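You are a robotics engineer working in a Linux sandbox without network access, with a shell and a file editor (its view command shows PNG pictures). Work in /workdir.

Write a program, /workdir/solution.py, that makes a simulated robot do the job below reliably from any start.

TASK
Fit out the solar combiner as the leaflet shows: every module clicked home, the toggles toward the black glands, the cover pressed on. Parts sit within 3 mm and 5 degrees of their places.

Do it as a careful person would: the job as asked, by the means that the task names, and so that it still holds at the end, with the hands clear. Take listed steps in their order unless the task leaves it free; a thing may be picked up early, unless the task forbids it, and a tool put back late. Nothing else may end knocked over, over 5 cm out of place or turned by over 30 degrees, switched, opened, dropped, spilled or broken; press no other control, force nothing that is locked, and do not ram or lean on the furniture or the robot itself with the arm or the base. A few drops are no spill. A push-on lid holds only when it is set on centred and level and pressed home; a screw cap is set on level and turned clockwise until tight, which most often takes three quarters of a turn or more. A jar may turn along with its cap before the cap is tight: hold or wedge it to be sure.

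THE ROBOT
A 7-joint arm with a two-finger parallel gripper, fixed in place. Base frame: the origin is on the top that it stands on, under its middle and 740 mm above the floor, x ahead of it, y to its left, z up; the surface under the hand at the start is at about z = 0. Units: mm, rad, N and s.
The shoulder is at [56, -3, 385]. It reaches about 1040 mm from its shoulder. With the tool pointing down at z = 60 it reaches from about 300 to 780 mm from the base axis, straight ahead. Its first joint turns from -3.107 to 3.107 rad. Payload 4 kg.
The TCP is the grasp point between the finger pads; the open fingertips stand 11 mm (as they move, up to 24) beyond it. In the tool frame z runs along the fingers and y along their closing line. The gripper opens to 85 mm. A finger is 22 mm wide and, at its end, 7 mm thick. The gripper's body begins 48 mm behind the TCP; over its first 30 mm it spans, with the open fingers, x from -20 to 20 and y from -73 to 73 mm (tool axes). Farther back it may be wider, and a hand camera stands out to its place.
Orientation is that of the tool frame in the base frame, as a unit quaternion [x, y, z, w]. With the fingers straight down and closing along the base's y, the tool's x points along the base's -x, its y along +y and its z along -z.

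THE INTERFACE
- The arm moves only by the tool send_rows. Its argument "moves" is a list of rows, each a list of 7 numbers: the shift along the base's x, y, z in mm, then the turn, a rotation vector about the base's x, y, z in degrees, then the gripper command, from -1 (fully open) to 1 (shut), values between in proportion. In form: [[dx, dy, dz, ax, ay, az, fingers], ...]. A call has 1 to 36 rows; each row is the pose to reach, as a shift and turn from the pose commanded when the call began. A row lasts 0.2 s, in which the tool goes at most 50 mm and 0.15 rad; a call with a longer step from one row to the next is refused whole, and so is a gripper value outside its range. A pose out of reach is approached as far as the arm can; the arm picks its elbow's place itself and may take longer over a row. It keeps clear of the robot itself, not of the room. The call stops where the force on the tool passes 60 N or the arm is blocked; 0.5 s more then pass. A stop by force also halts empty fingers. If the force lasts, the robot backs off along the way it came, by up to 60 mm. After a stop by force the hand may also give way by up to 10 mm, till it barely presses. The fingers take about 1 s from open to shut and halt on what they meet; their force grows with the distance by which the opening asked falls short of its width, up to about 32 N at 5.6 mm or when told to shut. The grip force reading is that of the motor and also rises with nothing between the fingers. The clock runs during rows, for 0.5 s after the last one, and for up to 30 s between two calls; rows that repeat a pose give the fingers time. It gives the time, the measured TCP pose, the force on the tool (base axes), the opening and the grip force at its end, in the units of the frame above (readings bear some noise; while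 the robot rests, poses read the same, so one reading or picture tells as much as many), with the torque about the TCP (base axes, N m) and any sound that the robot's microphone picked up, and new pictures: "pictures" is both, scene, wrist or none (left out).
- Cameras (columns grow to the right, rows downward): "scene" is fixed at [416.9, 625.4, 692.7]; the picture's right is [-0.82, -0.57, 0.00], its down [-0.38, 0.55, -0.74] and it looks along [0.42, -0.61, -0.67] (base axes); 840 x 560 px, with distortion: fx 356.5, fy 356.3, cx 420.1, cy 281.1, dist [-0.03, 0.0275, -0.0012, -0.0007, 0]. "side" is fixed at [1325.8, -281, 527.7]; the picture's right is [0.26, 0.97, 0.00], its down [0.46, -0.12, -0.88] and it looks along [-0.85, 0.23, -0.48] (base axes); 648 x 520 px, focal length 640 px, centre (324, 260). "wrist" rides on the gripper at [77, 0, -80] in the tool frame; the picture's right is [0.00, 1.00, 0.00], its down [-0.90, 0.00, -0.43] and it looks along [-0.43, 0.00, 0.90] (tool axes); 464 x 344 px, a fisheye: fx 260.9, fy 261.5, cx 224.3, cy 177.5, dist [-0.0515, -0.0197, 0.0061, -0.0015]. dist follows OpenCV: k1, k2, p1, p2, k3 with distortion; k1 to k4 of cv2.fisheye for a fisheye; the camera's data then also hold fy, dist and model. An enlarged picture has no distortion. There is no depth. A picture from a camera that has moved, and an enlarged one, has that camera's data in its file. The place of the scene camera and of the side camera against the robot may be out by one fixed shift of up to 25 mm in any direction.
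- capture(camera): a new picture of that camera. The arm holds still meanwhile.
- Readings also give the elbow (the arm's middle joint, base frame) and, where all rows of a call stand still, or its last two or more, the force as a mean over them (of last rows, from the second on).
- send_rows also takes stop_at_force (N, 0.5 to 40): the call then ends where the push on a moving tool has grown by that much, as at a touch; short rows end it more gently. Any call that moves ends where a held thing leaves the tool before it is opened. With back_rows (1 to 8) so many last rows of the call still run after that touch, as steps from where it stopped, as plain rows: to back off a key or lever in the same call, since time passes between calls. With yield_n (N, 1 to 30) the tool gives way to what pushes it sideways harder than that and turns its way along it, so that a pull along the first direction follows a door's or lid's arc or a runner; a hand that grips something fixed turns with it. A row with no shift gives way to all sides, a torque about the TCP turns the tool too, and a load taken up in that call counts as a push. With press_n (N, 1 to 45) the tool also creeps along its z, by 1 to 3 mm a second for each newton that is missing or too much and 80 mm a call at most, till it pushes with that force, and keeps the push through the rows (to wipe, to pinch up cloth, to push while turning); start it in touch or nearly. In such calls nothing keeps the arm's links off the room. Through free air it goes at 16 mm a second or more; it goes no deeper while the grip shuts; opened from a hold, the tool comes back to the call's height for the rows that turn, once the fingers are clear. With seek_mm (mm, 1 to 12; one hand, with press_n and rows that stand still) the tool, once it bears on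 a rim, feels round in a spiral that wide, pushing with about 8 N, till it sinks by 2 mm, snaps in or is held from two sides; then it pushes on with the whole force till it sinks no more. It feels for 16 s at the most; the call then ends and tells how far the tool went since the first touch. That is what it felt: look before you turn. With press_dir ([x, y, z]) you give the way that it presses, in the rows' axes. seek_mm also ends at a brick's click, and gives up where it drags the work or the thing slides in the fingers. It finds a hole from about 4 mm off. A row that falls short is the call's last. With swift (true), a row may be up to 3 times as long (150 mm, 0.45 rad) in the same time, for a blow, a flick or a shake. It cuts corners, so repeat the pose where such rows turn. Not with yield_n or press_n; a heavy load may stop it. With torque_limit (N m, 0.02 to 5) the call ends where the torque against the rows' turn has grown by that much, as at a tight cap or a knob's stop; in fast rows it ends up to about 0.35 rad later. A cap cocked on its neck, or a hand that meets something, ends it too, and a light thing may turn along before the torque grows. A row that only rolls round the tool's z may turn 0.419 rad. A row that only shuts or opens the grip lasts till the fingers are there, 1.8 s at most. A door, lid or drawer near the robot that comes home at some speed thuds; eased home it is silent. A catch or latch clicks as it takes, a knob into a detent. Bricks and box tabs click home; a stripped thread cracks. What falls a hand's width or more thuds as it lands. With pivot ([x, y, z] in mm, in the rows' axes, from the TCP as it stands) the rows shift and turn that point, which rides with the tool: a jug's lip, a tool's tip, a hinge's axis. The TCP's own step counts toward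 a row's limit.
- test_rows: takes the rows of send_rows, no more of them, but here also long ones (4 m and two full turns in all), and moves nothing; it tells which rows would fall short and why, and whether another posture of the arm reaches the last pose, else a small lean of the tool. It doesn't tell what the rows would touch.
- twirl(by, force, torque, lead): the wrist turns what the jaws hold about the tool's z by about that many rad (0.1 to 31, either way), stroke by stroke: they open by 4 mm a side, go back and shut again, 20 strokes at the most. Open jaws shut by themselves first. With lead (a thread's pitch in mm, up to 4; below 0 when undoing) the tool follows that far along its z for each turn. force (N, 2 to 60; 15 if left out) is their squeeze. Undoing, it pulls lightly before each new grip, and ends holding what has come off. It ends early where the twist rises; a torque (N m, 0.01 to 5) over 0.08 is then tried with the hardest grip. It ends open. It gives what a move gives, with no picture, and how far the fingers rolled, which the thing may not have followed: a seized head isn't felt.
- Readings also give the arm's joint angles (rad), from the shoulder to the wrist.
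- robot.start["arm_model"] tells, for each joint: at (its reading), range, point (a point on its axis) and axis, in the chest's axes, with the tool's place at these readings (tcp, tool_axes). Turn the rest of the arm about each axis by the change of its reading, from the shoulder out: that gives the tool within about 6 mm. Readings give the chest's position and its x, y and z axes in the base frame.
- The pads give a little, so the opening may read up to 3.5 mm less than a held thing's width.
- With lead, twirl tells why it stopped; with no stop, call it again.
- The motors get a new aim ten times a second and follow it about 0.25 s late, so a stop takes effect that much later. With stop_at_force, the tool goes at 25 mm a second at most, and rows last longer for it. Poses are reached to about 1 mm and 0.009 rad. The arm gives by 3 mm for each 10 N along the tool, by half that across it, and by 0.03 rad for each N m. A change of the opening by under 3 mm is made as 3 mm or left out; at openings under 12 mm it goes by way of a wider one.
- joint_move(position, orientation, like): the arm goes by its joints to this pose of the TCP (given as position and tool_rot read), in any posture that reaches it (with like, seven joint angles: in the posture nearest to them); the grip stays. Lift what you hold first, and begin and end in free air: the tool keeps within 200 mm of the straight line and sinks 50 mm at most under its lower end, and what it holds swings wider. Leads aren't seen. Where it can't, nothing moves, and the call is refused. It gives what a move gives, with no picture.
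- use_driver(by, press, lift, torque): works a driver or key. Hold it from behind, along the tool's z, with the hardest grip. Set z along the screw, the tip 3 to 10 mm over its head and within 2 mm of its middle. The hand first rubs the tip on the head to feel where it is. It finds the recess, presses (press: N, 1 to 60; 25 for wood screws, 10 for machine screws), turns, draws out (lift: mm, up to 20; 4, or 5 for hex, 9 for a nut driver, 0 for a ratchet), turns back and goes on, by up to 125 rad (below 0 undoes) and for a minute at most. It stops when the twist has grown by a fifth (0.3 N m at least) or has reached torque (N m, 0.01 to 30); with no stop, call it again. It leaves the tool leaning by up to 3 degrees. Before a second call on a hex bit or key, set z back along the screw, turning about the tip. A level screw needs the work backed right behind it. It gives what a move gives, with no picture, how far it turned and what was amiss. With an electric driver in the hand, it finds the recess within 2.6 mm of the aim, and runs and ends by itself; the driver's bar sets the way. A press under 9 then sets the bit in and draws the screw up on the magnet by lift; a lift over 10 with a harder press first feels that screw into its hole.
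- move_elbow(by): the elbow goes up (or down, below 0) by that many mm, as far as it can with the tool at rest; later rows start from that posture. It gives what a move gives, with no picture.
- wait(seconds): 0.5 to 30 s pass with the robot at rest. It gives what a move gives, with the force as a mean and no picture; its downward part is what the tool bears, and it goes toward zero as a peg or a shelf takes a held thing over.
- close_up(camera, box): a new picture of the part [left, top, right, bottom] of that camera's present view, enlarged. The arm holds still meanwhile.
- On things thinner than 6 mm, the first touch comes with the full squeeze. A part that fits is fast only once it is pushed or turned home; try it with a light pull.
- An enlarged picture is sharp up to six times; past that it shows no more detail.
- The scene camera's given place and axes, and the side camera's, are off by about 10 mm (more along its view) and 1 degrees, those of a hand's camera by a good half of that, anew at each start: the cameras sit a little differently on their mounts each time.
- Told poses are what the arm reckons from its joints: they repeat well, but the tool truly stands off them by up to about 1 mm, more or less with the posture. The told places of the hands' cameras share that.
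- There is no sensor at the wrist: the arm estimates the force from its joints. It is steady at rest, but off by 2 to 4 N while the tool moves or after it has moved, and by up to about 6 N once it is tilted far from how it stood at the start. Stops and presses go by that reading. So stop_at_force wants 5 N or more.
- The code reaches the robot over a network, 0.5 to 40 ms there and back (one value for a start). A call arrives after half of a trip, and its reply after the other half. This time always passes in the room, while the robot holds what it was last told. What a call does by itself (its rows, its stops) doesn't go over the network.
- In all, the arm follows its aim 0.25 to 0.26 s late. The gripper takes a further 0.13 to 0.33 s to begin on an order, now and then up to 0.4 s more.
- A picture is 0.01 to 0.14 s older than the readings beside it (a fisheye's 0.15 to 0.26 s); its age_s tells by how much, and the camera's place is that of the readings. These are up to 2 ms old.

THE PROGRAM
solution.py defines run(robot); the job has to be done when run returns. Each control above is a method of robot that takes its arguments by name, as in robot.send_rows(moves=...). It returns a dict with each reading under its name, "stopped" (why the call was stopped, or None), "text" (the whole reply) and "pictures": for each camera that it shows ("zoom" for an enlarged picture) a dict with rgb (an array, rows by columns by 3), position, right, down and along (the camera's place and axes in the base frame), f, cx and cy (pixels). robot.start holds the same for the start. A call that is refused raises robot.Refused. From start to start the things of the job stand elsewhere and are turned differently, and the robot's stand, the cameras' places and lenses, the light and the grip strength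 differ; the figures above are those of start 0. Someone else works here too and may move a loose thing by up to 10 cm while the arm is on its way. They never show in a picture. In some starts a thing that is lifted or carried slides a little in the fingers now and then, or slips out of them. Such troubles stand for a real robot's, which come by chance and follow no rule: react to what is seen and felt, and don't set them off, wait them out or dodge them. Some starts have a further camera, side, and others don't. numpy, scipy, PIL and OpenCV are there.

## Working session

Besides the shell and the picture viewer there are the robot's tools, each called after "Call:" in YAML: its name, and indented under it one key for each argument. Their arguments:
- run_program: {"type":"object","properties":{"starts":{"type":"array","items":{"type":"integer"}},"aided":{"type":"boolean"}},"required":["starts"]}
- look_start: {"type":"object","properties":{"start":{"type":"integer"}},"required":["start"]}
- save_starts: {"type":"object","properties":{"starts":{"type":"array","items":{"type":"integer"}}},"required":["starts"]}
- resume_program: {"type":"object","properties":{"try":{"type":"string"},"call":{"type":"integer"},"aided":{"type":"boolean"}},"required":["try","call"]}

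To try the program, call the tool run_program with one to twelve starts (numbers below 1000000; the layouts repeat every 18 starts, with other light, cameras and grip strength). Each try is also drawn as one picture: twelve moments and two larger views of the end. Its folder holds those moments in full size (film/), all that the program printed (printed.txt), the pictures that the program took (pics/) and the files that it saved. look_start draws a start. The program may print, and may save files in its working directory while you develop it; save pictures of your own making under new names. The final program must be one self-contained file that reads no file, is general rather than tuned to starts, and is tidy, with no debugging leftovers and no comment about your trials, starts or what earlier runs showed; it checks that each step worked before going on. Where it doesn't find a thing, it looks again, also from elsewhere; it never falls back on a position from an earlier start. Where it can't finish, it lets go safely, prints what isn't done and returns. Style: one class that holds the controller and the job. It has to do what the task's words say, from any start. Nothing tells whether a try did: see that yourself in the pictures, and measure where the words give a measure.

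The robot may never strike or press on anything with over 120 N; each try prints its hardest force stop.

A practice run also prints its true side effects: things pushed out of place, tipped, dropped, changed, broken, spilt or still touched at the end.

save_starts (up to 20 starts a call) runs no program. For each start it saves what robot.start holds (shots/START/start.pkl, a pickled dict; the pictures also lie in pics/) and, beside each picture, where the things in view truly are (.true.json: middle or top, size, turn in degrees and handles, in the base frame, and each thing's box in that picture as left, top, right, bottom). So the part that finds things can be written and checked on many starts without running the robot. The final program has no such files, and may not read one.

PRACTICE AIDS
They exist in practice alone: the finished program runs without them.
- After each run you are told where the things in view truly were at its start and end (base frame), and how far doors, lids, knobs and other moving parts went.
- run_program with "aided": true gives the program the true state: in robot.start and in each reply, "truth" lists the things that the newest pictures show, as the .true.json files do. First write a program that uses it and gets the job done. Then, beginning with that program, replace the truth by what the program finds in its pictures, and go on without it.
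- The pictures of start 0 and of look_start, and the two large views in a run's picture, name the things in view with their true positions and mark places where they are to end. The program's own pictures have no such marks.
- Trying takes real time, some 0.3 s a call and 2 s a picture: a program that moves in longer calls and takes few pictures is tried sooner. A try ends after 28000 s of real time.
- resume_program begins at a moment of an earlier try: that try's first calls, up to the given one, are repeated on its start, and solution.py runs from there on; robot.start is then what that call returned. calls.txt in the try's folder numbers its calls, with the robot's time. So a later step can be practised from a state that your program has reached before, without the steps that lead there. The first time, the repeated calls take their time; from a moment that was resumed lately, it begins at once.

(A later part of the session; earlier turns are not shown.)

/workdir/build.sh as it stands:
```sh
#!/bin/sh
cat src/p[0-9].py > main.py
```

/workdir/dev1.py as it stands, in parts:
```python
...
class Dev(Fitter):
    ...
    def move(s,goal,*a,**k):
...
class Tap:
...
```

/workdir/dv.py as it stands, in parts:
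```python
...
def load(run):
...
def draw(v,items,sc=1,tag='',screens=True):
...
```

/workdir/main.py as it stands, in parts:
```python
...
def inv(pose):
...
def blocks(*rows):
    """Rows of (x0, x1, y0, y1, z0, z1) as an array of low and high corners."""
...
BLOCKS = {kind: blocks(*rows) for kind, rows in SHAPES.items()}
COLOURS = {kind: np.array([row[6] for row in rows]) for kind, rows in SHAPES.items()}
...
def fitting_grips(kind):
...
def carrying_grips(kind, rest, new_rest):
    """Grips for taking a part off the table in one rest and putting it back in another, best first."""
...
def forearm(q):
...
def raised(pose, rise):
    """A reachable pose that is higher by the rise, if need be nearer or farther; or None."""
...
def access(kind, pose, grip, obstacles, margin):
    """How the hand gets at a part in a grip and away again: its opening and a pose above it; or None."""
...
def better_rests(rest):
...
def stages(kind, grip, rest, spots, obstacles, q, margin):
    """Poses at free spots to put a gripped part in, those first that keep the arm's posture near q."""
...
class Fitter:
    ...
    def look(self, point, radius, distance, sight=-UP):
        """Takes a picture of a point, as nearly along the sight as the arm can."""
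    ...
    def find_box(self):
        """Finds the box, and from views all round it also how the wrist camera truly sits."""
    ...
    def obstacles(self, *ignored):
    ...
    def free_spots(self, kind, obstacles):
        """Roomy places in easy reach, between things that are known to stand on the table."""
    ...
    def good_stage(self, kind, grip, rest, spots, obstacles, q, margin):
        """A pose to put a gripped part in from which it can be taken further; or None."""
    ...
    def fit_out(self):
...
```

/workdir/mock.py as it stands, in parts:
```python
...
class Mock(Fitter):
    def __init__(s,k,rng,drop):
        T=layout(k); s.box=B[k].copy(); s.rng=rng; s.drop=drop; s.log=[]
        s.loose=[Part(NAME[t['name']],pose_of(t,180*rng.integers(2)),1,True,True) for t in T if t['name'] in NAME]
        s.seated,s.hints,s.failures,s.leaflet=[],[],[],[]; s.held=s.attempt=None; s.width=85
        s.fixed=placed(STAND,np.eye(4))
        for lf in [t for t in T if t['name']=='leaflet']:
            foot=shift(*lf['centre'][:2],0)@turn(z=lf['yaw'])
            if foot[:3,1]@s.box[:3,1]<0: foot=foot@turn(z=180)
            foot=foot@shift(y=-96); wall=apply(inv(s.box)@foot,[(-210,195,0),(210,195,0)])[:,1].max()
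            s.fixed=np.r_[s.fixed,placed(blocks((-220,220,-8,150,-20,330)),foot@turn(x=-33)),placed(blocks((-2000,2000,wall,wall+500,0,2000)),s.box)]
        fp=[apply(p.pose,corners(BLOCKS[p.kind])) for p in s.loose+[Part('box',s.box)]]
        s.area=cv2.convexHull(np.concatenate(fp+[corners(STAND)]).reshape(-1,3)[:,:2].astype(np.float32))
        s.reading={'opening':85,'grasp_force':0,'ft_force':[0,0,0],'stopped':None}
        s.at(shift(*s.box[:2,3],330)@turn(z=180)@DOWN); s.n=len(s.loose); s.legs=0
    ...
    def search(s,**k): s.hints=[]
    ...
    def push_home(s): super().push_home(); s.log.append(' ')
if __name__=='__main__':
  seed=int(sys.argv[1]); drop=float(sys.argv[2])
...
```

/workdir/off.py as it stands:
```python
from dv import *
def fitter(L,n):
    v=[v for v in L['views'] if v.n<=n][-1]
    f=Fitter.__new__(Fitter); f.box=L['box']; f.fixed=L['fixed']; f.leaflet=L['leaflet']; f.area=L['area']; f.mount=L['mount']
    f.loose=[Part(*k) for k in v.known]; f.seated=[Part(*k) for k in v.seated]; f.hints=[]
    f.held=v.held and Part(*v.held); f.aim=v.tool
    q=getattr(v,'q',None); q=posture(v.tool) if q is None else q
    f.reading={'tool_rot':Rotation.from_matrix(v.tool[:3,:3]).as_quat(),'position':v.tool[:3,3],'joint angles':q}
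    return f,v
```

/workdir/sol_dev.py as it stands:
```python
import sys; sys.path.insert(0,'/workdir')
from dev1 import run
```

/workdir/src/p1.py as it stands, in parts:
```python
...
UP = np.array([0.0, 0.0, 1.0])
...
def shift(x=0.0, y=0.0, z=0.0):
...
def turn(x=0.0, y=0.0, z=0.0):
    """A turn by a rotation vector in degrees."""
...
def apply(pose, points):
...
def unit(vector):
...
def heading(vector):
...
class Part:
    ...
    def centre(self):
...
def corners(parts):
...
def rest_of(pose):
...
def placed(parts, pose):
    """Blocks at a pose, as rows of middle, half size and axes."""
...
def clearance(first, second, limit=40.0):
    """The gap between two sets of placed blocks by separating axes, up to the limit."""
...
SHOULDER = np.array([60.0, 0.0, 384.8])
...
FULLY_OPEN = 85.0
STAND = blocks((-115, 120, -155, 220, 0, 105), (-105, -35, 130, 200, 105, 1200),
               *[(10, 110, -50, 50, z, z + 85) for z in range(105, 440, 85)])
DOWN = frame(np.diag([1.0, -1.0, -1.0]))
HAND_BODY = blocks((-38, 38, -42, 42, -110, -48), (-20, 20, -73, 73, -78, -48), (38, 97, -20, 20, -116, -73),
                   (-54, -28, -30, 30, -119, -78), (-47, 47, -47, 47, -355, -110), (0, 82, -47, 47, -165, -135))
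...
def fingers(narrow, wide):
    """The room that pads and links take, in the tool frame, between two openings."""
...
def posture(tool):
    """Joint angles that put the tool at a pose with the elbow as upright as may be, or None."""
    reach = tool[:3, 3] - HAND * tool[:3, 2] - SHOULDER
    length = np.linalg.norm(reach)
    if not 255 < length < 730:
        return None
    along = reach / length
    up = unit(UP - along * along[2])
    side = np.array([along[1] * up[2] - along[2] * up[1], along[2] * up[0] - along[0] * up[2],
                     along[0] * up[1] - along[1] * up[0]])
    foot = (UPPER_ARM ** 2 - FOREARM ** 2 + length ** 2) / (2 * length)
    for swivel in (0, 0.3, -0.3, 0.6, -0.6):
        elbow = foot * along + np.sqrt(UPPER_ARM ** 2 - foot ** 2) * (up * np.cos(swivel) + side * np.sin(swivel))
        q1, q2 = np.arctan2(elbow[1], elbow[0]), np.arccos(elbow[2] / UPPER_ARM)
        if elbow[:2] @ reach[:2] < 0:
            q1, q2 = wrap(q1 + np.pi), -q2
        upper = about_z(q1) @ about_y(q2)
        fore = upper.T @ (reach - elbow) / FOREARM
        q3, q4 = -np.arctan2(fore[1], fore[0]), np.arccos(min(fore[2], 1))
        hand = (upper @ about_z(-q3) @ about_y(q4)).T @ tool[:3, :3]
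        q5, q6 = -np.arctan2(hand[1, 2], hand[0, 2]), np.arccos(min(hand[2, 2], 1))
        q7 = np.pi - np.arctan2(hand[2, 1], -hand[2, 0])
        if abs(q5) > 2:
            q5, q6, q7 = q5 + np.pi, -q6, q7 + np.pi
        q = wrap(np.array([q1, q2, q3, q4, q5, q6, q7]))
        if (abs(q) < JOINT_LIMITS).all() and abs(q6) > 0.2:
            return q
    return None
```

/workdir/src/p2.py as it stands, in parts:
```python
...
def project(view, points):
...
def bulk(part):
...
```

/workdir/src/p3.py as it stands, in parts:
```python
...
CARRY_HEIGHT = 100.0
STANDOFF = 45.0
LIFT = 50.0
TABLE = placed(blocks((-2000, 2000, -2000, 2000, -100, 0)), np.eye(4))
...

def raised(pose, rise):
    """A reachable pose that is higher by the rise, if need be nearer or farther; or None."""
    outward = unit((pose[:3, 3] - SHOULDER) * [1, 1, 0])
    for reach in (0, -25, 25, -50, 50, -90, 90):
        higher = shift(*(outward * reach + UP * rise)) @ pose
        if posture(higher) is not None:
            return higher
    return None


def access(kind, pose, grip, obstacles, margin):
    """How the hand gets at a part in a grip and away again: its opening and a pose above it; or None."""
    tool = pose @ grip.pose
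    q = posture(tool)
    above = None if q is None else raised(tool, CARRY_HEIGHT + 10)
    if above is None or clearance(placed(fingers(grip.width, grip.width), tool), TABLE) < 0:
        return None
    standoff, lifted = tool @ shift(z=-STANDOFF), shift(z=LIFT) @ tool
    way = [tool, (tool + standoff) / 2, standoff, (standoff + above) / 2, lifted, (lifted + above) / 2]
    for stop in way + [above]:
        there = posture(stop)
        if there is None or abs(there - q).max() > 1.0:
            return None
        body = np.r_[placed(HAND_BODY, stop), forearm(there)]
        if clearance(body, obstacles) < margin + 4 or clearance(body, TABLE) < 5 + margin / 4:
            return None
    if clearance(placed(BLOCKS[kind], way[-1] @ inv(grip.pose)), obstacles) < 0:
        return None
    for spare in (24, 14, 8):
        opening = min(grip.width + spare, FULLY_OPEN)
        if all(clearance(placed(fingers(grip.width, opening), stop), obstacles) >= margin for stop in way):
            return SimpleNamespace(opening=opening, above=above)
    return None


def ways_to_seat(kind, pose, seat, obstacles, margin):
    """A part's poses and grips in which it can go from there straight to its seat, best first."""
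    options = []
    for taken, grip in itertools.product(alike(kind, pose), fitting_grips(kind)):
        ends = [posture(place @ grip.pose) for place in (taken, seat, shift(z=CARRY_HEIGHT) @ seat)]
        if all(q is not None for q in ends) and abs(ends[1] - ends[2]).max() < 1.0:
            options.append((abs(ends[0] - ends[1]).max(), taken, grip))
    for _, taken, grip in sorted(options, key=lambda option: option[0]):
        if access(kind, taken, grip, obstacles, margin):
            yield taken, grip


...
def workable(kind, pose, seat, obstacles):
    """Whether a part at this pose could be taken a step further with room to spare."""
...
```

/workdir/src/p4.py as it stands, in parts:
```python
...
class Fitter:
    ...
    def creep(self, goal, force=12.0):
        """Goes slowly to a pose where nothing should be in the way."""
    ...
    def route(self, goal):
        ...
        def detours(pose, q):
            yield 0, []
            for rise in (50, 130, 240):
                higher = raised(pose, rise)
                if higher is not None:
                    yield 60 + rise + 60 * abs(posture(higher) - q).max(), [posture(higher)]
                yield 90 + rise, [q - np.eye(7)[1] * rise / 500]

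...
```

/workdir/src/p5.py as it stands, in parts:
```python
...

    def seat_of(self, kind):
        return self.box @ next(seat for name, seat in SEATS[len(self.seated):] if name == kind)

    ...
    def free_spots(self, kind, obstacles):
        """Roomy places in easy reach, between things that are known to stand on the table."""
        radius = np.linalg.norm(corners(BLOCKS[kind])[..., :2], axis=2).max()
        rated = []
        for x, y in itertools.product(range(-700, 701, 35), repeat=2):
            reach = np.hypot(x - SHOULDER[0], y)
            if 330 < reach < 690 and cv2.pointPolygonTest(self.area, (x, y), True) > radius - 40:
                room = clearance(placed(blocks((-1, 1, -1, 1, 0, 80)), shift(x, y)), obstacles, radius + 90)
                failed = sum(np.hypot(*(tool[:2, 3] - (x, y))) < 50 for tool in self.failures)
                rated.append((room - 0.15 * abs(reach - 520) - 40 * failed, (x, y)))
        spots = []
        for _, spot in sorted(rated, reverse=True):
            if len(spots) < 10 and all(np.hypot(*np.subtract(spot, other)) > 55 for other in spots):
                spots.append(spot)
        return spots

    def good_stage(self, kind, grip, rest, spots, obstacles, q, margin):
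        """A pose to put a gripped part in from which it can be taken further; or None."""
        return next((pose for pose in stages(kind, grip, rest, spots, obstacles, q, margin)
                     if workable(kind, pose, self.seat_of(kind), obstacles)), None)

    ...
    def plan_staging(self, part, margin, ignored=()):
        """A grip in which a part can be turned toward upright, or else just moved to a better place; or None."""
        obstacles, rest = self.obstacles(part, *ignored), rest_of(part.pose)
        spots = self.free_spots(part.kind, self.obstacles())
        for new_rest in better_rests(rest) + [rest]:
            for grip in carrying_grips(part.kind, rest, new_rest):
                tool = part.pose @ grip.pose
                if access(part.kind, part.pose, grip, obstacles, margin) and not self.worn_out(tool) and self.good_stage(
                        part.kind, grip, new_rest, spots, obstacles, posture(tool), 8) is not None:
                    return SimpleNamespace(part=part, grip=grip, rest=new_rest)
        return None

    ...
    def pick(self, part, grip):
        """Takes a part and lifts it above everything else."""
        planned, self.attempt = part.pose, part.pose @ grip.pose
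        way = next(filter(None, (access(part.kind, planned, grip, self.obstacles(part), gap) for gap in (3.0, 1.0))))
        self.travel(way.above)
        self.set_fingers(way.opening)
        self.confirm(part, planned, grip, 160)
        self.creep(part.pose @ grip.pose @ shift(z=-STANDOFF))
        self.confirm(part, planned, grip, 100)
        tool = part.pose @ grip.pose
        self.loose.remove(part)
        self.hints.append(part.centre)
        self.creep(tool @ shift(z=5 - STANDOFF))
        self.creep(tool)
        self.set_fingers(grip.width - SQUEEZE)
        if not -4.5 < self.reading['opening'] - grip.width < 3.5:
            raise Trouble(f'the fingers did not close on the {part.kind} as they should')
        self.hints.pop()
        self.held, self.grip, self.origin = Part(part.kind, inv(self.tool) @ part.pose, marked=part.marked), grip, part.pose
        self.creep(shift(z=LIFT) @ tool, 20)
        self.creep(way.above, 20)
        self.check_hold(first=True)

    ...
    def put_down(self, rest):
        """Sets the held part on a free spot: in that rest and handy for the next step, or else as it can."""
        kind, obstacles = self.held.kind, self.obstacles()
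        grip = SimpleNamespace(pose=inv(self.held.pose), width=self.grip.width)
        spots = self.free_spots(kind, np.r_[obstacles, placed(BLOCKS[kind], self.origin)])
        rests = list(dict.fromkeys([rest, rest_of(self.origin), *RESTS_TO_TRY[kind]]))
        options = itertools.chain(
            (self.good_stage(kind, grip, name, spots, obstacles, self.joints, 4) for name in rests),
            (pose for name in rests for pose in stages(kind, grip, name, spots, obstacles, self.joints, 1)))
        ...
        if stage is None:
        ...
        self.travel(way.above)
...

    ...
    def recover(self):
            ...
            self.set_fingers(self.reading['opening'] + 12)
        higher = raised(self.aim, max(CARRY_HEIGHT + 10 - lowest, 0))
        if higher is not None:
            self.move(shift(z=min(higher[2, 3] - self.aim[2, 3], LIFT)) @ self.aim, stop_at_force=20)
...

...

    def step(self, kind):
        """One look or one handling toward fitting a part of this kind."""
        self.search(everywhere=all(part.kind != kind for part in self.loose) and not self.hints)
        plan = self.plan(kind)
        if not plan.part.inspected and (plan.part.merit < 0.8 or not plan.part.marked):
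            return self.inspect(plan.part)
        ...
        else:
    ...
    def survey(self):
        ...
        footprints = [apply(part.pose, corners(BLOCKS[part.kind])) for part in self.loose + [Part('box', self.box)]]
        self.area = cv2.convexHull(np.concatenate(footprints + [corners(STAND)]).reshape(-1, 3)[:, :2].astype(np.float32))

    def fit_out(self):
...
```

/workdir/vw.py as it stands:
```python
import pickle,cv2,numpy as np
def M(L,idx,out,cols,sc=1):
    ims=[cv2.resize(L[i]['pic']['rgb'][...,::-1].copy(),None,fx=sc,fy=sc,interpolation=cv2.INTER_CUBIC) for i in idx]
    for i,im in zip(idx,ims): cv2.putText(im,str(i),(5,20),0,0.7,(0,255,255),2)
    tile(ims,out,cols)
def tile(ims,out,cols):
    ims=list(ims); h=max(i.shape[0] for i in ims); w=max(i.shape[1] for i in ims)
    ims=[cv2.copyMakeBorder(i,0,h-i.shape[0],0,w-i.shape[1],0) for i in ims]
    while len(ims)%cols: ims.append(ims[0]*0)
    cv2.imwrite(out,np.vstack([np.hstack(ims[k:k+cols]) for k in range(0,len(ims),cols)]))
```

```bash
cd /workdir && cat > why.py <<'E'
from off import *
import mock,io,contextlib
def why(kind,pose,grip,obstacles,margin):
    tool = pose @ grip.pose; q = posture(tool)
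    if q is None: return 'reach'
    above = raised(tool, CARRY_HEIGHT + 10)
    if above is None: return 'above'
    if clearance(placed(fingers(grip.width, grip.width), tool), TABLE) < 0: return 'ftable'
    standoff, lifted = tool @ shift(z=-STANDOFF), shift(z=LIFT) @ tool
    way = [tool, (tool + standoff) / 2, standoff, (standoff + above) / 2, lifted, (lifted + above) / 2]
    for i,stop in enumerate(way + [above]):
        there = posture(stop)
        if there is None: return f'reach{i}'
        if abs(there - q).max() > 1.0: return f'jump{i}'
        for n,b in (('hand',placed(HAND_BODY, stop)),('fore',forearm(there))):
            if clearance(b,obstacles) < margin + 4: return f'{n}{i}@{int(np.argmin([clearance(b,o[None]) for o in obstacles]))}'
            if clearance(b, TABLE) < 5 + margin / 4: return f'{n}table{i}'
    if clearance(placed(BLOCKS[kind], way[-1] @ inv(grip.pose)), obstacles) < 0: return 'part'
    return 'OK' if access(kind,pose,grip,obstacles,margin) else 'fingers'
def report(f,kind):
    for p in f.loose:
        if p.kind!=kind: continue
        rest=rest_of(p.pose); ob=f.obstacles(p); print(kind,rest,p.centre,'r',np.hypot(p.centre[0]-60,p.centre[1]),'hx',heading(p.pose[:3,0]),'hz',heading(p.pose[:3,2]),'box',apply(inv(f.box),p.centre),len(f.fixed))
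        spots=f.free_spots(kind,f.obstacles()); print(' spots',spots)
        for nr in better_rests(rest)+[rest]:
            G=carrying_grips(kind,rest,nr); W=[why(kind,p.pose,g,ob,1) for g in G]
            print(' ',nr,dict(Counter(W)))
            ok=[g for g,w in zip(G,W) if w=='OK']
            if ok: print('    stages',[(g.width,len(list(stages(kind,g,nr,spots,ob,posture(p.pose@g.pose),8))),f.good_stage(kind,g,nr,spots,ob,posture(p.pose@g.pose),8) is not None) for g in ok[:6]])
if __name__=='__main__':
    import sys
    if '_' in sys.argv[1]:
        f,v=fitter(load(sys.argv[1]),int(sys.argv[2])); f.failures=[]; report(f,sys.argv[3])
    else:
        seed=int(sys.argv[1])
        for k in map(int,sys.argv[3:]):
            m=mock.Mock(k,np.random.default_rng(seed*100+k),float(sys.argv[2]))
            with contextlib.redirect_stdout(io.StringIO()):
                try: m.fit_out()
                except Trouble: pass
            print('==',k); report(m,SEATS[len(m.seated)][0])
E
python3 why.py 024_start4 1095 cover; python3 why.py 1 0 1 2 10 15
```

```text
cover upright [285.91 -66.46  38.43] r 235.48398998545161 hx 100.56620738106069 hz -133.01143197806275 box [232.29  90.54  39.17] 9
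 spots [(665, -315), (385, -245), (455, -280), (700, -245), (700, -175), (420, 0), (595, -315), (315, -210), (420, -70), (595, -105)]
  upright {'reach': 50, 'jump1': 4, 'jump3': 4, 'OK': 45, 'jump2': 3, 'reach4': 2}
    stages [(14, 0, False), (14, 0, False), (14, 0, False), (14, 0, False), (14, 0, False), (14, 0, False)]
== 1
cover upright [270.   29.   38.5] r 211.9929244102265 hx -159.0 hz 0.0 box [214.38 119.82  38.5 ] 6
 spots [(490, 35), (315, 210), (630, 105), (630, 175), (420, 35), (560, 70), (560, 140), (525, 210), (455, 210), (490, 105)]
  upright {'reach': 52, 'OK': 44, 'jump2': 2, 'jump6': 5, 'jump1': 2, 'jump3': 2, 'hand0@59': 1}
    stages [(14, 0, False), (14, 0, False), (14, 0, False), (14, 0, False), (14, 0, False), (14, 0, False)]
== 2
end stop left [420.  455.    4.5] r 580.1939330947886 hx 150.0 hz -29.999999999999996 box [-133.93 -186.8     4.5 ] 8
 spots [(280, 455), (210, 420), (280, 385), (210, 350), (560, 455), (140, 350), (630, 385), (665, 315), (595, 140), (665, 210)]
  upright {'OK': 13, 'handtable0': 5}
    stages [(45, 55, False), (45, 62, False), (45, 61, False), (45, 0, False), (45, 53, False), (45, 63, False)]
  left {'OK': 68, 'handtable0': 12, 'jump5': 4, 'reach1': 1, 'reach2': 1, 'jump6': 3, 'reach': 16, 'jump3': 1, 'hand0@26': 1, 'hand0@27': 1}
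    stages [(45, 98, True), (45, 98, True), (45, 99, True), (45, 102, True), (45, 104, True), (45, 101, True)]
== 10
surge base left [154.  184.   17.8] r 206.6204249342257 hx 53.0 hz -127.00000000000001 box [-207.15  236.15   17.8 ] 6
 spots [(245, 350), (455, -70), (385, -70), (245, 280), (420, 455), (315, 385), (175, 315), (315, 245), (490, 0), (560, 70)]
  upright {'reach': 18}
  left {'reach': 74, 'hand0@0': 58, 'handtable0': 12, 'part': 10, 'jump3': 2, 'jump2': 6}
== 15
end stop left [313.  162.    4.5] r 300.42137074449283 hx -19.999999999999996 hz 160.00000000000003 box [123.26 -38.85   4.5 ] 8
 spots [(315, 455), (245, 455), (385, 455), (315, 385), (455, 455), (245, 385), (385, 525), (175, 385), (525, 455), (455, 525)]
  upright {'fingers': 1, 'hand0@0': 9, 'jump1': 2, 'reach1': 2, 'reach': 4}
  left {'jump6': 2, 'jump1': 6, 'hand0@63': 38, 'jump3': 2, 'reach1': 6, 'reach': 24, 'fingers': 1, 'hand0@0': 9, 'hand0@64': 4, 'hand0@61': 8, 'above': 2, 'hand0@60': 4, 'hand0@29': 2}
```

```bash
cd /workdir && python3 - <<'E'
from why import *
B=mock.B
for k in range(18):
    b=B[k]; out=[]
    for kind,s in (SEATS[0],SEATS[5],SEATS[8],SEATS[9]):
        for g in fitting_grips(kind):
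            q=[posture(shift(z=z)@b@s@g.pose) for z in (0,100)]
            out.append('X' if q[0] is None else 'x' if q[1] is None else 'j' if abs(q[0]-q[1]).max()>1 else '.')
    print(k,b[:2,3].round(),round(heading(b[:3,0])),''.join(out),end=' | ')
L=load('012_start10'); ims=[]
for v in L['views']:
    px=project(v,np.array([140,184,20.]))
    if (px>40).all() and (px<v.size-40).all():
        v.screens=[(STAND,np.eye(4))]; ims.append(draw(v,[],1,getattr(v,'n',0)))
ims.append(cv2.imread('shots/10/pics/000_scene.png')[:464])
tile(ims[-3:],'v/a.png',3)
E
```

```text
0 [518. -41.] 132 ........ | 1 [484. 149.] 180 ........ | 2 [445. 227.] -138 ....jjj. | 3 [459. 109.] 42 ........ | 4 [ 488. -168.] 132 ........ | 5 [ 479. -194.] 138 ........ | 6 [183. 457.] 90 ........ | 7 [587. -92.] 132 ........ | 8 [ 481. -132.] 138 ........ | 9 [483. 250.] 180 ........ | 10 [468. 180.] 48 ........ | 11 [492. -65.] 180 j....jj. | 12 [488. 347.] 180 ........ | 13 [488. -31.] 132 ........ | 14 [484. 324.] 180 ........ | 15 [431. 216.] -138 j...jjj. | 16 [476. 166.] 42 ........ | 17 [468. 238.] 180 ........ | 
```

View /workdir/v/a.png

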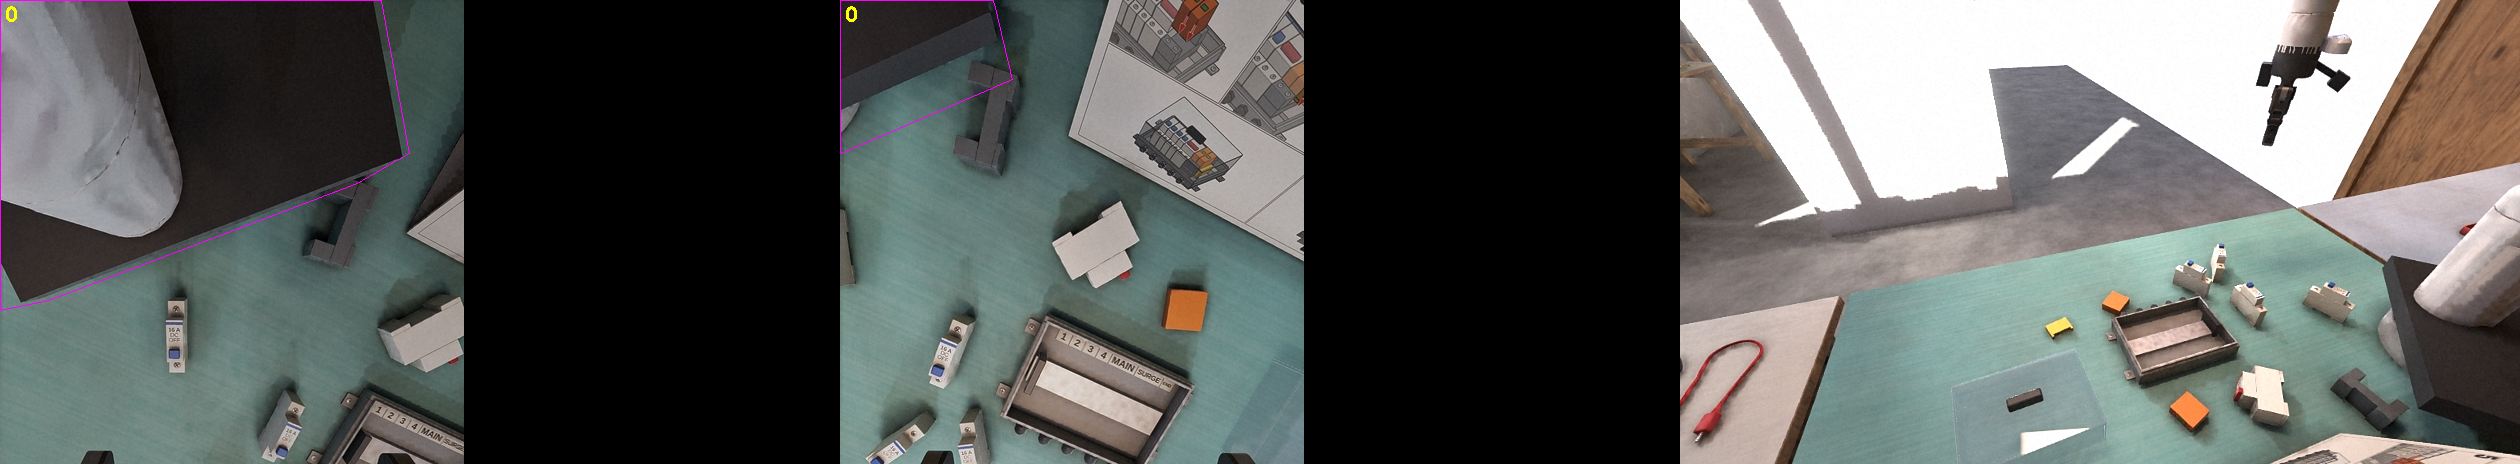

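```bash
cd /workdir && python3 - <<'E'
from dv import *
import glob
def score(V,a,b):
    s=[]
    t=np.linspace(0,1,40)[:,None]; P=np.array(a)*(1-t)+np.array(b)*t
    for v in V:
        loc=apply(inv(v.pose),P); px=project(v,P); ok=(loc[:,2]>100)&(px>5).all(1)&(px<v.size-6).all(1)
        if ok.sum()>5: s+=list(cv2.remap(v.g,px[ok][None].astype(np.float32),None,cv2.INTER_LINEAR)[0])
    return np.mean(s) if len(s)>20 else 0
for run in ['012_start10','012_start6','012_start9','012_start13','020_start4','020_start1','012_start16','012_start3']:
    V=[v for v in load(run)['views'] if not getattr(v,'held',None)][:40]
    V=[v for v in V if any(((p>5)&(p<v.size-5)).all() for p in project(v,np.array([[115,-150,90.],[115,215,90],[115,30,90]])))]
    for v in V:
        l=np.log(v.image+8); v.g=np.minimum(np.sqrt(cv2.Sobel(l,5,1,0)**2+cv2.Sobel(l,5,0,1)**2).sum(2),2)
    out=[]
    for name,f,rng in (('x',lambda u,z:((u,-140,z),(u,200,z)),range(100,126)),('y+',lambda u,z:((0,u,z),(105,u,z)),range(200,226)),('y-',lambda u,z:((0,u,z),(105,u,z)),range(-162,-136))):
        for zs in (range(40,85,2),range(86,115,2)):
            b=max((score(V,*f(u,z)),u,z) for u in rng for z in zs); out.append(f'{name} {b[1]},z{b[2]}({b[0]:.1f})')
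    print(run,len(V),*out)
E
```

```text
012_start10 3 x 117,z62(2.0) x 120,z102(1.9) y+ 225,z84(1.7) y+ 221,z92(1.9) y- -138,z48(0.4) y- -137,z114(0.0)
012_start6 3 x 124,z84(2.0) x 123,z92(2.0) y+ 220,z76(1.9) y+ 215,z100(1.8) y- -137,z84(0.0) y- -137,z114(0.0)
012_start9 3 x 115,z60(1.7) x 122,z114(1.6) y+ 224,z72(2.0) y+ 215,z102(1.9) y- -161,z44(0.8) y- -137,z114(0.0)
012_start13 3 x 109,z50(1.8) x 122,z102(1.8) y+ 225,z70(2.0) y+ 220,z88(2.0) y- -152,z70(1.1) y- -137,z102(1.2)
020_start4 1 x 125,z84(0.0) x 125,z114(0.0) y+ 225,z84(0.0) y+ 225,z114(0.0) y- -137,z84(1.5) y- -141,z100(1.7)
020_start1 1 x 114,z42(1.1) x 125,z114(0.0) y+ 225,z84(0.0) y+ 225,z114(0.0) y- -138,z84(2.0) y- -137,z86(2.0)
012_start16 1 x 118,z74(2.0) x 120,z96(2.0) y+ 201,z50(0.5) y+ 225,z114(0.0) y- -137,z80(2.0) y- -137,z86(0.4)
012_start3 4 x 117,z62(1.9) x 120,z102(1.8) y+ 217,z72(2.0) y+ 217,z106(2.0) y- -137,z78(1.7) y- -137,z86(0.3)
```

```bash
cd /workdir && cat > solution.py <<'E'
import sys; sys.path.insert(0,'/workdir')
from dev1 import *
def run(robot):
    d=Dev(Tap(robot)); d.views=[]
    d.move(shift(z=max(0, 390 - d.aim[2, 3])) @ d.aim); d.find_box()
    n=len(d.views)
    for p in ((120,215,80),(120,-140,80)):
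        for s in ((-1,0,-1),(-1,-0.6,-0.8),(-1,0.6,-0.8),(-1,0,-0.4),(-0.3,-np.sign(p[1]),-0.7)):
            try: d.look(np.array(p,float),130,300,unit(np.array(s,float)))
            except Trouble as e: print(e)
    for v in d.views: v.image=None; v.maps=None
    pickle.dump(dict(views=d.views[n:],box=d.box),open('log.pkl','wb'))
E
```

```text
(no output)
```

Call:
run_program:
  starts: [10,13]
  aided: true

```text
start 10: the program ran to its end; ended at 95 s after 65 calls; force stops 0; side effects: none; picture: runs/025_start10/film.png
truly, at the start (base frame, mm): string breaker middle [477.0, 34.0, 36.0], turned 77.0 degrees; string breaker middle [355.0, 57.0, 36.0], turned 46.0 degrees; string breaker middle [438.0, -51.0, 36.0], turned 15.0 degrees; string breaker middle [207.0, -20.0, 36.0], turned 70.0 degrees; main isolator middle [311.0, 251.0, 18.0], turned 11.0 degrees; surge base middle [154.0, 184.0, 18.0], turned 53.0 degrees; surge cartridge middle [603.0, 158.0, 9.0], turned 175.0 degrees; surge cartridge middle [403.0, 325.0, 9.0], turned -114.0 degrees; end stop middle [676.0, 266.0, 5.0], turned -32.0 degrees; clear cover middle [617.0, 446.0, 39.0], turned 48.0 degrees
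truly, at the end (base frame, mm): string breaker middle [477.0, 34.0, 36.0], turned 77.0 degrees; string breaker middle [355.0, 57.0, 36.0], turned 46.0 degrees; string breaker middle [438.0, -51.0, 36.0], turned 15.0 degrees; string breaker middle [207.0, -20.0, 36.0], turned 70.0 degrees; main isolator middle [311.0, 251.0, 18.0], turned 11.0 degrees; surge base middle [154.0, 184.0, 18.0], turned 53.0 degrees; surge cartridge middle [603.0, 158.0, 9.0], turned 175.0 degrees; surge cartridge middle [403.0, 325.0, 9.0], turned -114.0 degrees; end stop middle [676.0, 266.0, 5.0], turned -32.0 degrees; clear cover middle [617.0, 446.0, 39.0], turned 48.0 degrees

start 13: the program ran to its end; ended at 96 s after 68 calls; force stops 0; side effects: none; picture: runs/025_start13/film.png
truly, at the start (base frame, mm): string breaker middle [635.0, 31.0, 36.0], turned 118.0 degrees; string breaker middle [735.0, -17.0, 36.0], turned 153.0 degrees; string breaker middle [672.0, -118.0, 36.0], turned 155.0 degrees; string breaker middle [712.0, -283.0, 36.0], turned 126.0 degrees; main isolator middle [542.0, -269.0, 18.0], turned 6.0 degrees; surge base middle [811.0, -142.0, 18.0], turned 125.0 degrees; surge cartridge middle [374.0, 136.0, 9.0], turned -36.0 degrees; surge cartridge middle [431.0, 258.0, 9.0], turned -93.0 degrees; end stop middle [342.0, 206.0, 5.0], turned 59.0 degrees; clear cover middle [391.0, -140.0, 39.0], turned -42.0 degrees; leaflet middle [301.0, -321.0, 133.0], turned 134.0 degrees
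truly, at the end (base frame, mm): string breaker middle [635.0, 31.0, 36.0], turned 118.0 degrees; string breaker middle [735.0, -17.0, 36.0], turned 153.0 degrees; string breaker middle [672.0, -118.0, 36.0], turned 155.0 degrees; string breaker middle [712.0, -283.0, 36.0], turned 126.0 degrees; main isolator middle [542.0, -269.0, 18.0], turned 6.0 degrees; surge base middle [811.0, -142.0, 18.0], turned 125.0 degrees; surge cartridge middle [374.0, 136.0, 9.0], turned -36.0 degrees; surge cartridge middle [431.0, 258.0, 9.0], turned -93.0 degrees; end stop middle [342.0, 206.0, 5.0], turned 59.0 degrees; clear cover middle [391.0, -140.0, 39.0], turned -42.0 degrees; leaflet middle [301.0, -321.0, 133.0], turned 134.0 degrees
```

```bash
cd /workdir && python3 - <<'E'
from dv import *
import main
main.BLOCKS['plate']=blocks((-115,120,-140,215,70,100)); main.COLOURS['plate']=np.array(['black'])
ims=[]
for run in ('025_start10','025_start13'):
    for v in load(run)['views'][:10:2]+load(run)['views'][3:4]:
        ims.append(cv2.resize(draw(v,[('plate',np.eye(4))],1,v.n,False),(330,330)))
tile(ims,'v/a.png',6)
E
```

```text
(no output)
```

View /workdir/v/a.png

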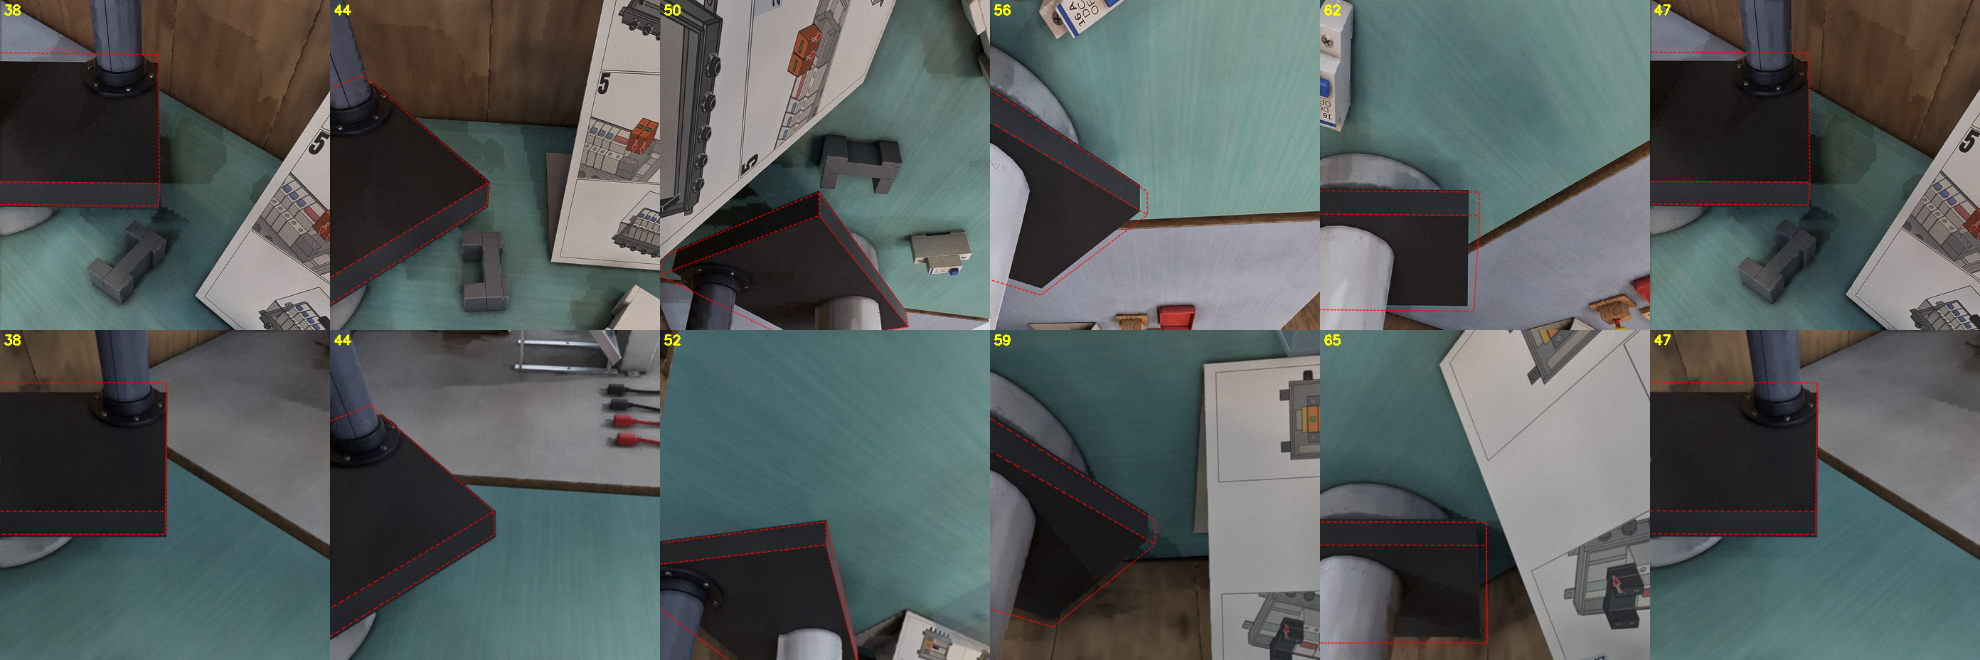

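```bash
cd /workdir && python3 - <<'E'
def sub(f,a,b):
    s=open(f).read(); assert s.count(a)==1,(f,a); open(f,'w').write(s.replace(a,b))
sub('src/p1.py','''STAND = blocks((-115, 120, -155, 220, 0, 105), (-105, -35, 130, 200, 105, 1200),
               *[(10, 110, -50, 50, z, z + 85) for z in range(105, 440, 85)])''','''STAND = blocks((-105, 121, -133, 216, 69, 101), (-110, 115, -100, 100, 0, 69), (-105, -30, 130, 205, 101, 1200),
               *[(10, 110, -50, 50, z, z + 85) for z in range(101, 440, 85)])''')
sub('src/p1.py','''    side = np.array([along[1] * up[2] - along[2] * up[1], along[2] * up[0] - along[0] * up[2],
                     along[0] * up[1] - along[1] * up[0]])
''','''    side = unit(np.array([along[1], -along[0], 0]))
    flat = np.arctan(tool[:3, 2] @ side / (tool[:3, 2] @ up + 1e-9))
''')
sub('src/p1.py',"for swivel in (0, 0.3, -0.3, 0.6, -0.6):","for swivel in (0, np.clip(flat, -0.3, 0.3), 0.3, -0.3, 0.6, -0.6):")
sub('src/p1.py',"and abs(q6) > 0.2:","and (abs(q6) > 0.2 or swivel == flat):")
s=open('src/p3.py').read()
a=s.index('def raised('); b=s.index('def ways_to_seat')
s=s[:a]+'''def raised(pose, rise):
    """Reachable poses that are higher by the rise, and if need be nearer or farther."""
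    outward = unit((pose[:3, 3] - SHOULDER) * [1, 1, 0])
    poses = (shift(*(outward * reach + UP * rise)) @ pose for reach in (0, -25, 25, -50, 50, -90, 90))
    return (higher for higher in poses if posture(higher) is not None)


def access(kind, pose, grip, obstacles, margin):
    """How the hand gets at a part in a grip and away again: its opening, a first lift and a pose above; or None."""
    tool = pose @ grip.pose
    q, standoff = posture(tool), tool @ shift(z=-STANDOFF)

    def passable(*stops):
        for stop in stops:
            there = posture(stop)
            if there is None or abs(there - q).max() > 1.0:
                return False
            body = np.r_[placed(HAND_BODY, stop), forearm(there)]
            if clearance(body, TABLE) < 5 + margin / 4 or clearance(body, obstacles) < margin + 4:
                return False
        return True

    def fits(opening, *stops):
        return all(clearance(placed(fingers(grip.width, opening), stop), obstacles) >= margin for stop in stops)

    way_in = tool, (tool + standoff) / 2, standoff
    if q is None or clearance(placed(fingers(grip.width, grip.width), tool), TABLE) < 0 or not passable(*way_in):
        return None
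    openings = (min(grip.width + spare, FULLY_OPEN) for spare in (24, 14, 8))
    opening = next((opening for opening in openings if fits(opening, *way_in)), None)
    if opening is None:
        return None
    touch = min(0, clearance(placed(BLOCKS[kind], pose), obstacles)) - 0.5
    for above, lifted in itertools.product(raised(tool, CARRY_HEIGHT + 10), (shift(z=LIFT) @ tool, standoff)):
        way_out = (tool + lifted) / 2, lifted, (lifted + above) / 2, above
        if (passable((standoff + above) / 2, *way_out) and fits(opening, (standoff + above) / 2, above)
                and fits(grip.width, *way_out)
                and all(clearance(placed(BLOCKS[kind], stop @ inv(grip.pose)), obstacles) > touch for stop in way_out)):
            return SimpleNamespace(opening=opening, lifted=lifted, above=above)
    return None


'''+s[b:]
open('src/p3.py','w').write(s)
sub('src/p4.py','''                higher = raised(pose, rise)
                if higher is not None:
                    yield''','''                for higher in itertools.islice(raised(pose, rise), 1):
                    yield''')
sub('src/p5.py',"self.creep(shift(z=LIFT) @ tool, 20)","self.creep(shift(*(way.lifted - planned @ grip.pose)[:3, 3]) @ tool, 20)")
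sub('src/p5.py',"higher = raised(self.aim, max(CARRY_HEIGHT + 10 - lowest, 0))\n        if higher is not None:","for higher in itertools.islice(raised(self.aim, max(CARRY_HEIGHT + 10 - lowest, 0)), 1):")
sub('src/p5.py','''        rated = []
        for x, y in itertools.product(range(-700, 701, 35), repeat=2):
            reach = np.hypot(x - SHOULDER[0], y)
            if 330 < reach < 690 and cv2.pointPolygonTest(self.area, (x, y), True) > radius - 40:
''','''        low, high = self.area + [[radius / 2], [-radius / 2]]
        rated = []
        for place in itertools.product(np.arange(low[0], high[0], 30), np.arange(low[1], high[1], 30), [0]):
            x, y, _ = apply(self.box, place)
            reach = np.hypot(x - SHOULDER[0], y)
            if 330 < reach < 690:
''')
sub('src/p5.py','''        return next((pose for pose in stages(kind, grip, rest, spots, obstacles, q, margin)
                     if workable(kind, pose, self.seat_of(kind), obstacles)), None)''','''        later = np.r_[obstacles, self.modules()]
        return next((pose for pose in stages(kind, grip, rest, spots, obstacles, q, margin)
                     if workable(kind, pose, self.seat_of(kind), later)), None)''')
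sub('src/p5.py','''    def seat_of(self, kind):''','''    def modules(self):
        """The room that the modules will take in the box."""
        return placed(blocks((-76, 77, -40, 40, 7, 52), (-76, 68, -23, 23, 52, 78)), self.box)

    def seat_of(self, kind):''')
sub('src/p5.py',"spots = self.free_spots(part.kind, self.obstacles())","spots = self.free_spots(part.kind, obstacles)")
sub('src/p5.py',"spots = self.free_spots(kind, np.r_[obstacles, placed(BLOCKS[kind], self.origin)])","spots = self.free_spots(kind, obstacles)")
sub('src/p5.py','''        self.area = cv2.convexHull(np.concatenate(footprints + [corners(STAND)]).reshape(-1, 3)[:, :2].astype(np.float32))
''','''        points = apply(inv(self.box), np.concatenate(footprints).reshape(-1, 3))[:, :2]
        self.area = np.array([points.min(0), points.max(0)])
''')
sub('src/p5.py','''    def step(self, kind):
        """One look or one handling toward fitting a part of this kind."""
        self.search(everywhere=all(part.kind != kind for part in self.loose) and not self.hints)
        plan = self.plan(kind)
''','''    def plan_ahead(self, kind):
        """A way to move a later part that the modules would hem in; or None."""
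        for part in self.loose:
            if part.kind != kind and clearance(bulk(part), self.modules(), 120) < 120:
                others = [other for other in self.loose if other is not part]
                later = np.r_[self.obstacles(*self.loose), self.modules()]
                rest = rest_of(part.pose)
                if not any(access(part.kind, part.pose, grip, later, 4) for grip in carrying_grips(part.kind, rest, rest)):
                    plan = self.plan_staging(part, 3.0)
                    if plan:
                        return plan
        return None

    def step(self, kind):
        """One look or one handling toward fitting a part of this kind."""
        self.search(everywhere=all(part.kind != kind for part in self.loose) and not self.hints)
        plan = self.plan_ahead(kind) or self.plan(kind)
''')
sub('src/p5.py',"                others = [other for other in self.loose if other is not part]\n","")
sub('mock.py',"s.area=cv2.convexHull(np.concatenate(fp+[corners(STAND)]).reshape(-1,3)[:,:2].astype(np.float32))","P=apply(inv(s.box),np.concatenate(fp).reshape(-1,3))[:,:2]; s.area=np.array([P.min(0),P.max(0)])")
sub('mock.py',"s.box=B[k].copy();","s.box=shift(*B[k][:2,3])@turn(z=45*round(heading(B[k][:3,0])/45));")
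sub('why.py',"    above = raised(tool, CARRY_HEIGHT + 10)\n","    if access(kind,pose,grip,obstacles,margin): return 'OK'\n    above = next(raised(tool, CARRY_HEIGHT + 10),None)\n")
E
./build.sh; (python3 mock.py 1 0 > mock1.txt 2>&1 &) ; python3 mock.py 2 0 > mock2.txt 2>&1; sleep 5; cat mock1.txt mock2.txt | cut -c1-200
```

```text
0 10 ok B B B BuB IlIuI SlSuS ClCuC CuC ElEuE V   2
1 10 ok B B B B IuI SuS ClCuC CuC ElEuE VuV   1
2 10 ok B B B BuB IuI SlSuS CuC CuC ElEuE V   1
3 10 ok B B B B IuI SlSuS ClClCuC CuC ElEuE V   1
4 10 ok B B B BuB IuI SlSuS ClCuC CuC EuE VuV   2
5 10 ok B B B BuB IuI SlSuS ClClCuC CuC EuE VuV   1
6 10 ok B B B B IuI SuS CuC CuC VuElEuE V   1
7 10 ok B B BuB BuB IuI SuS ClCuC CuC EuE V   1
8 10 ok B B B BuB IuI SuS CuC CuC EuE V   1
9 10 ok B B B BuB IlIuI SuS CuC ClCuC EuE V   1
10 10 ok B B B BuB IuI SlSuS CuC CuC ElEuE V   1
11 10 ok B B B BuB IuI SlSuS ClCuC CuC VuElEuE V   1
12 10 ok B B BuB BuB IuI SuS ClClCuC CuC ElElEuE V  {'no free way for the arm.': 1} 2
13 10 ok B B B B IlIuI SuS CuC CuC ElEuE V   1
14 10 ok B B BuB BuB IlIuI SlSuS CuC CuC EuE V   1
15 10 FAIL the end stop could not be fitted B B B B IuI SuS ClCuC CuC  {'no way to take a end stop.': 14} 8
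16 10 ok B B B BuB IuI SuS CuC ClCuC ElEuE V   1
17 10 ok B B BuB BuB IlIuI SlSuS ClCuC CuC ElEuE V   2
0 10 ok B B B BuB IlIuI SlSuS ClCuC CuC ElEuE V   2
1 10 ok B B B B IuI SlSuS CuC CuC ElEuE VuV   1
2 10 ok B B B BuB IuI SlSuS CuC ClCuC ElEuE V   1
3 10 ok B B B B IuI SlSuS ClCuC CuC ElEuE V   1
4 10 ok B B B BuB IuI SuS CuC CuC EuE VuV   1
5 10 ok B B B BuB IlIuI SlSuS ClCuC CuC EuE VuV   1
6 10 ok B B B B IuI SlSuS CuC CuC VuElEuE V   1
7 10 ok B B BuB BuB IuI SuS ClCuC CuC EuE V   1
8 10 ok B B B BuB IlIuI SuS CuC ClCuC EuE V   1
9 10 ok B B B BuB IlIuI SuS CuC ClCuC ElEuE V   2
10 10 ok B B B BuB IlIuI SuS CuC CuC ElEuE V   1
11 10 ok B B B BuB IuI SuS ClCuC CuC VuElEuE V   1
12 10 ok B B BuB BuB IlIuI SlSuS ClCuC CuC EuE V   1
13 10 ok B B B B IuI SuS CuC CuC ElEuE V   1
14 10 ok B B BuB BuB IlIuI SlSuS CuC CuC ElEuE V   1
15 10 FAIL the end stop could not be fitted B B B B IlIuI SuS ClCuC CuC  {'no way to take a end stop.': 14} 8
16 10 ok B B B BuB IuI SlSuS ClClCuC CuC ElEuE V   2
17 10 ok B B BuB BuB IuI SlSuS ClCuC CuC EuE V   1
```

```bash
cd /workdir && cp sol_dev.py solution.py
```

```text
(no output)
```

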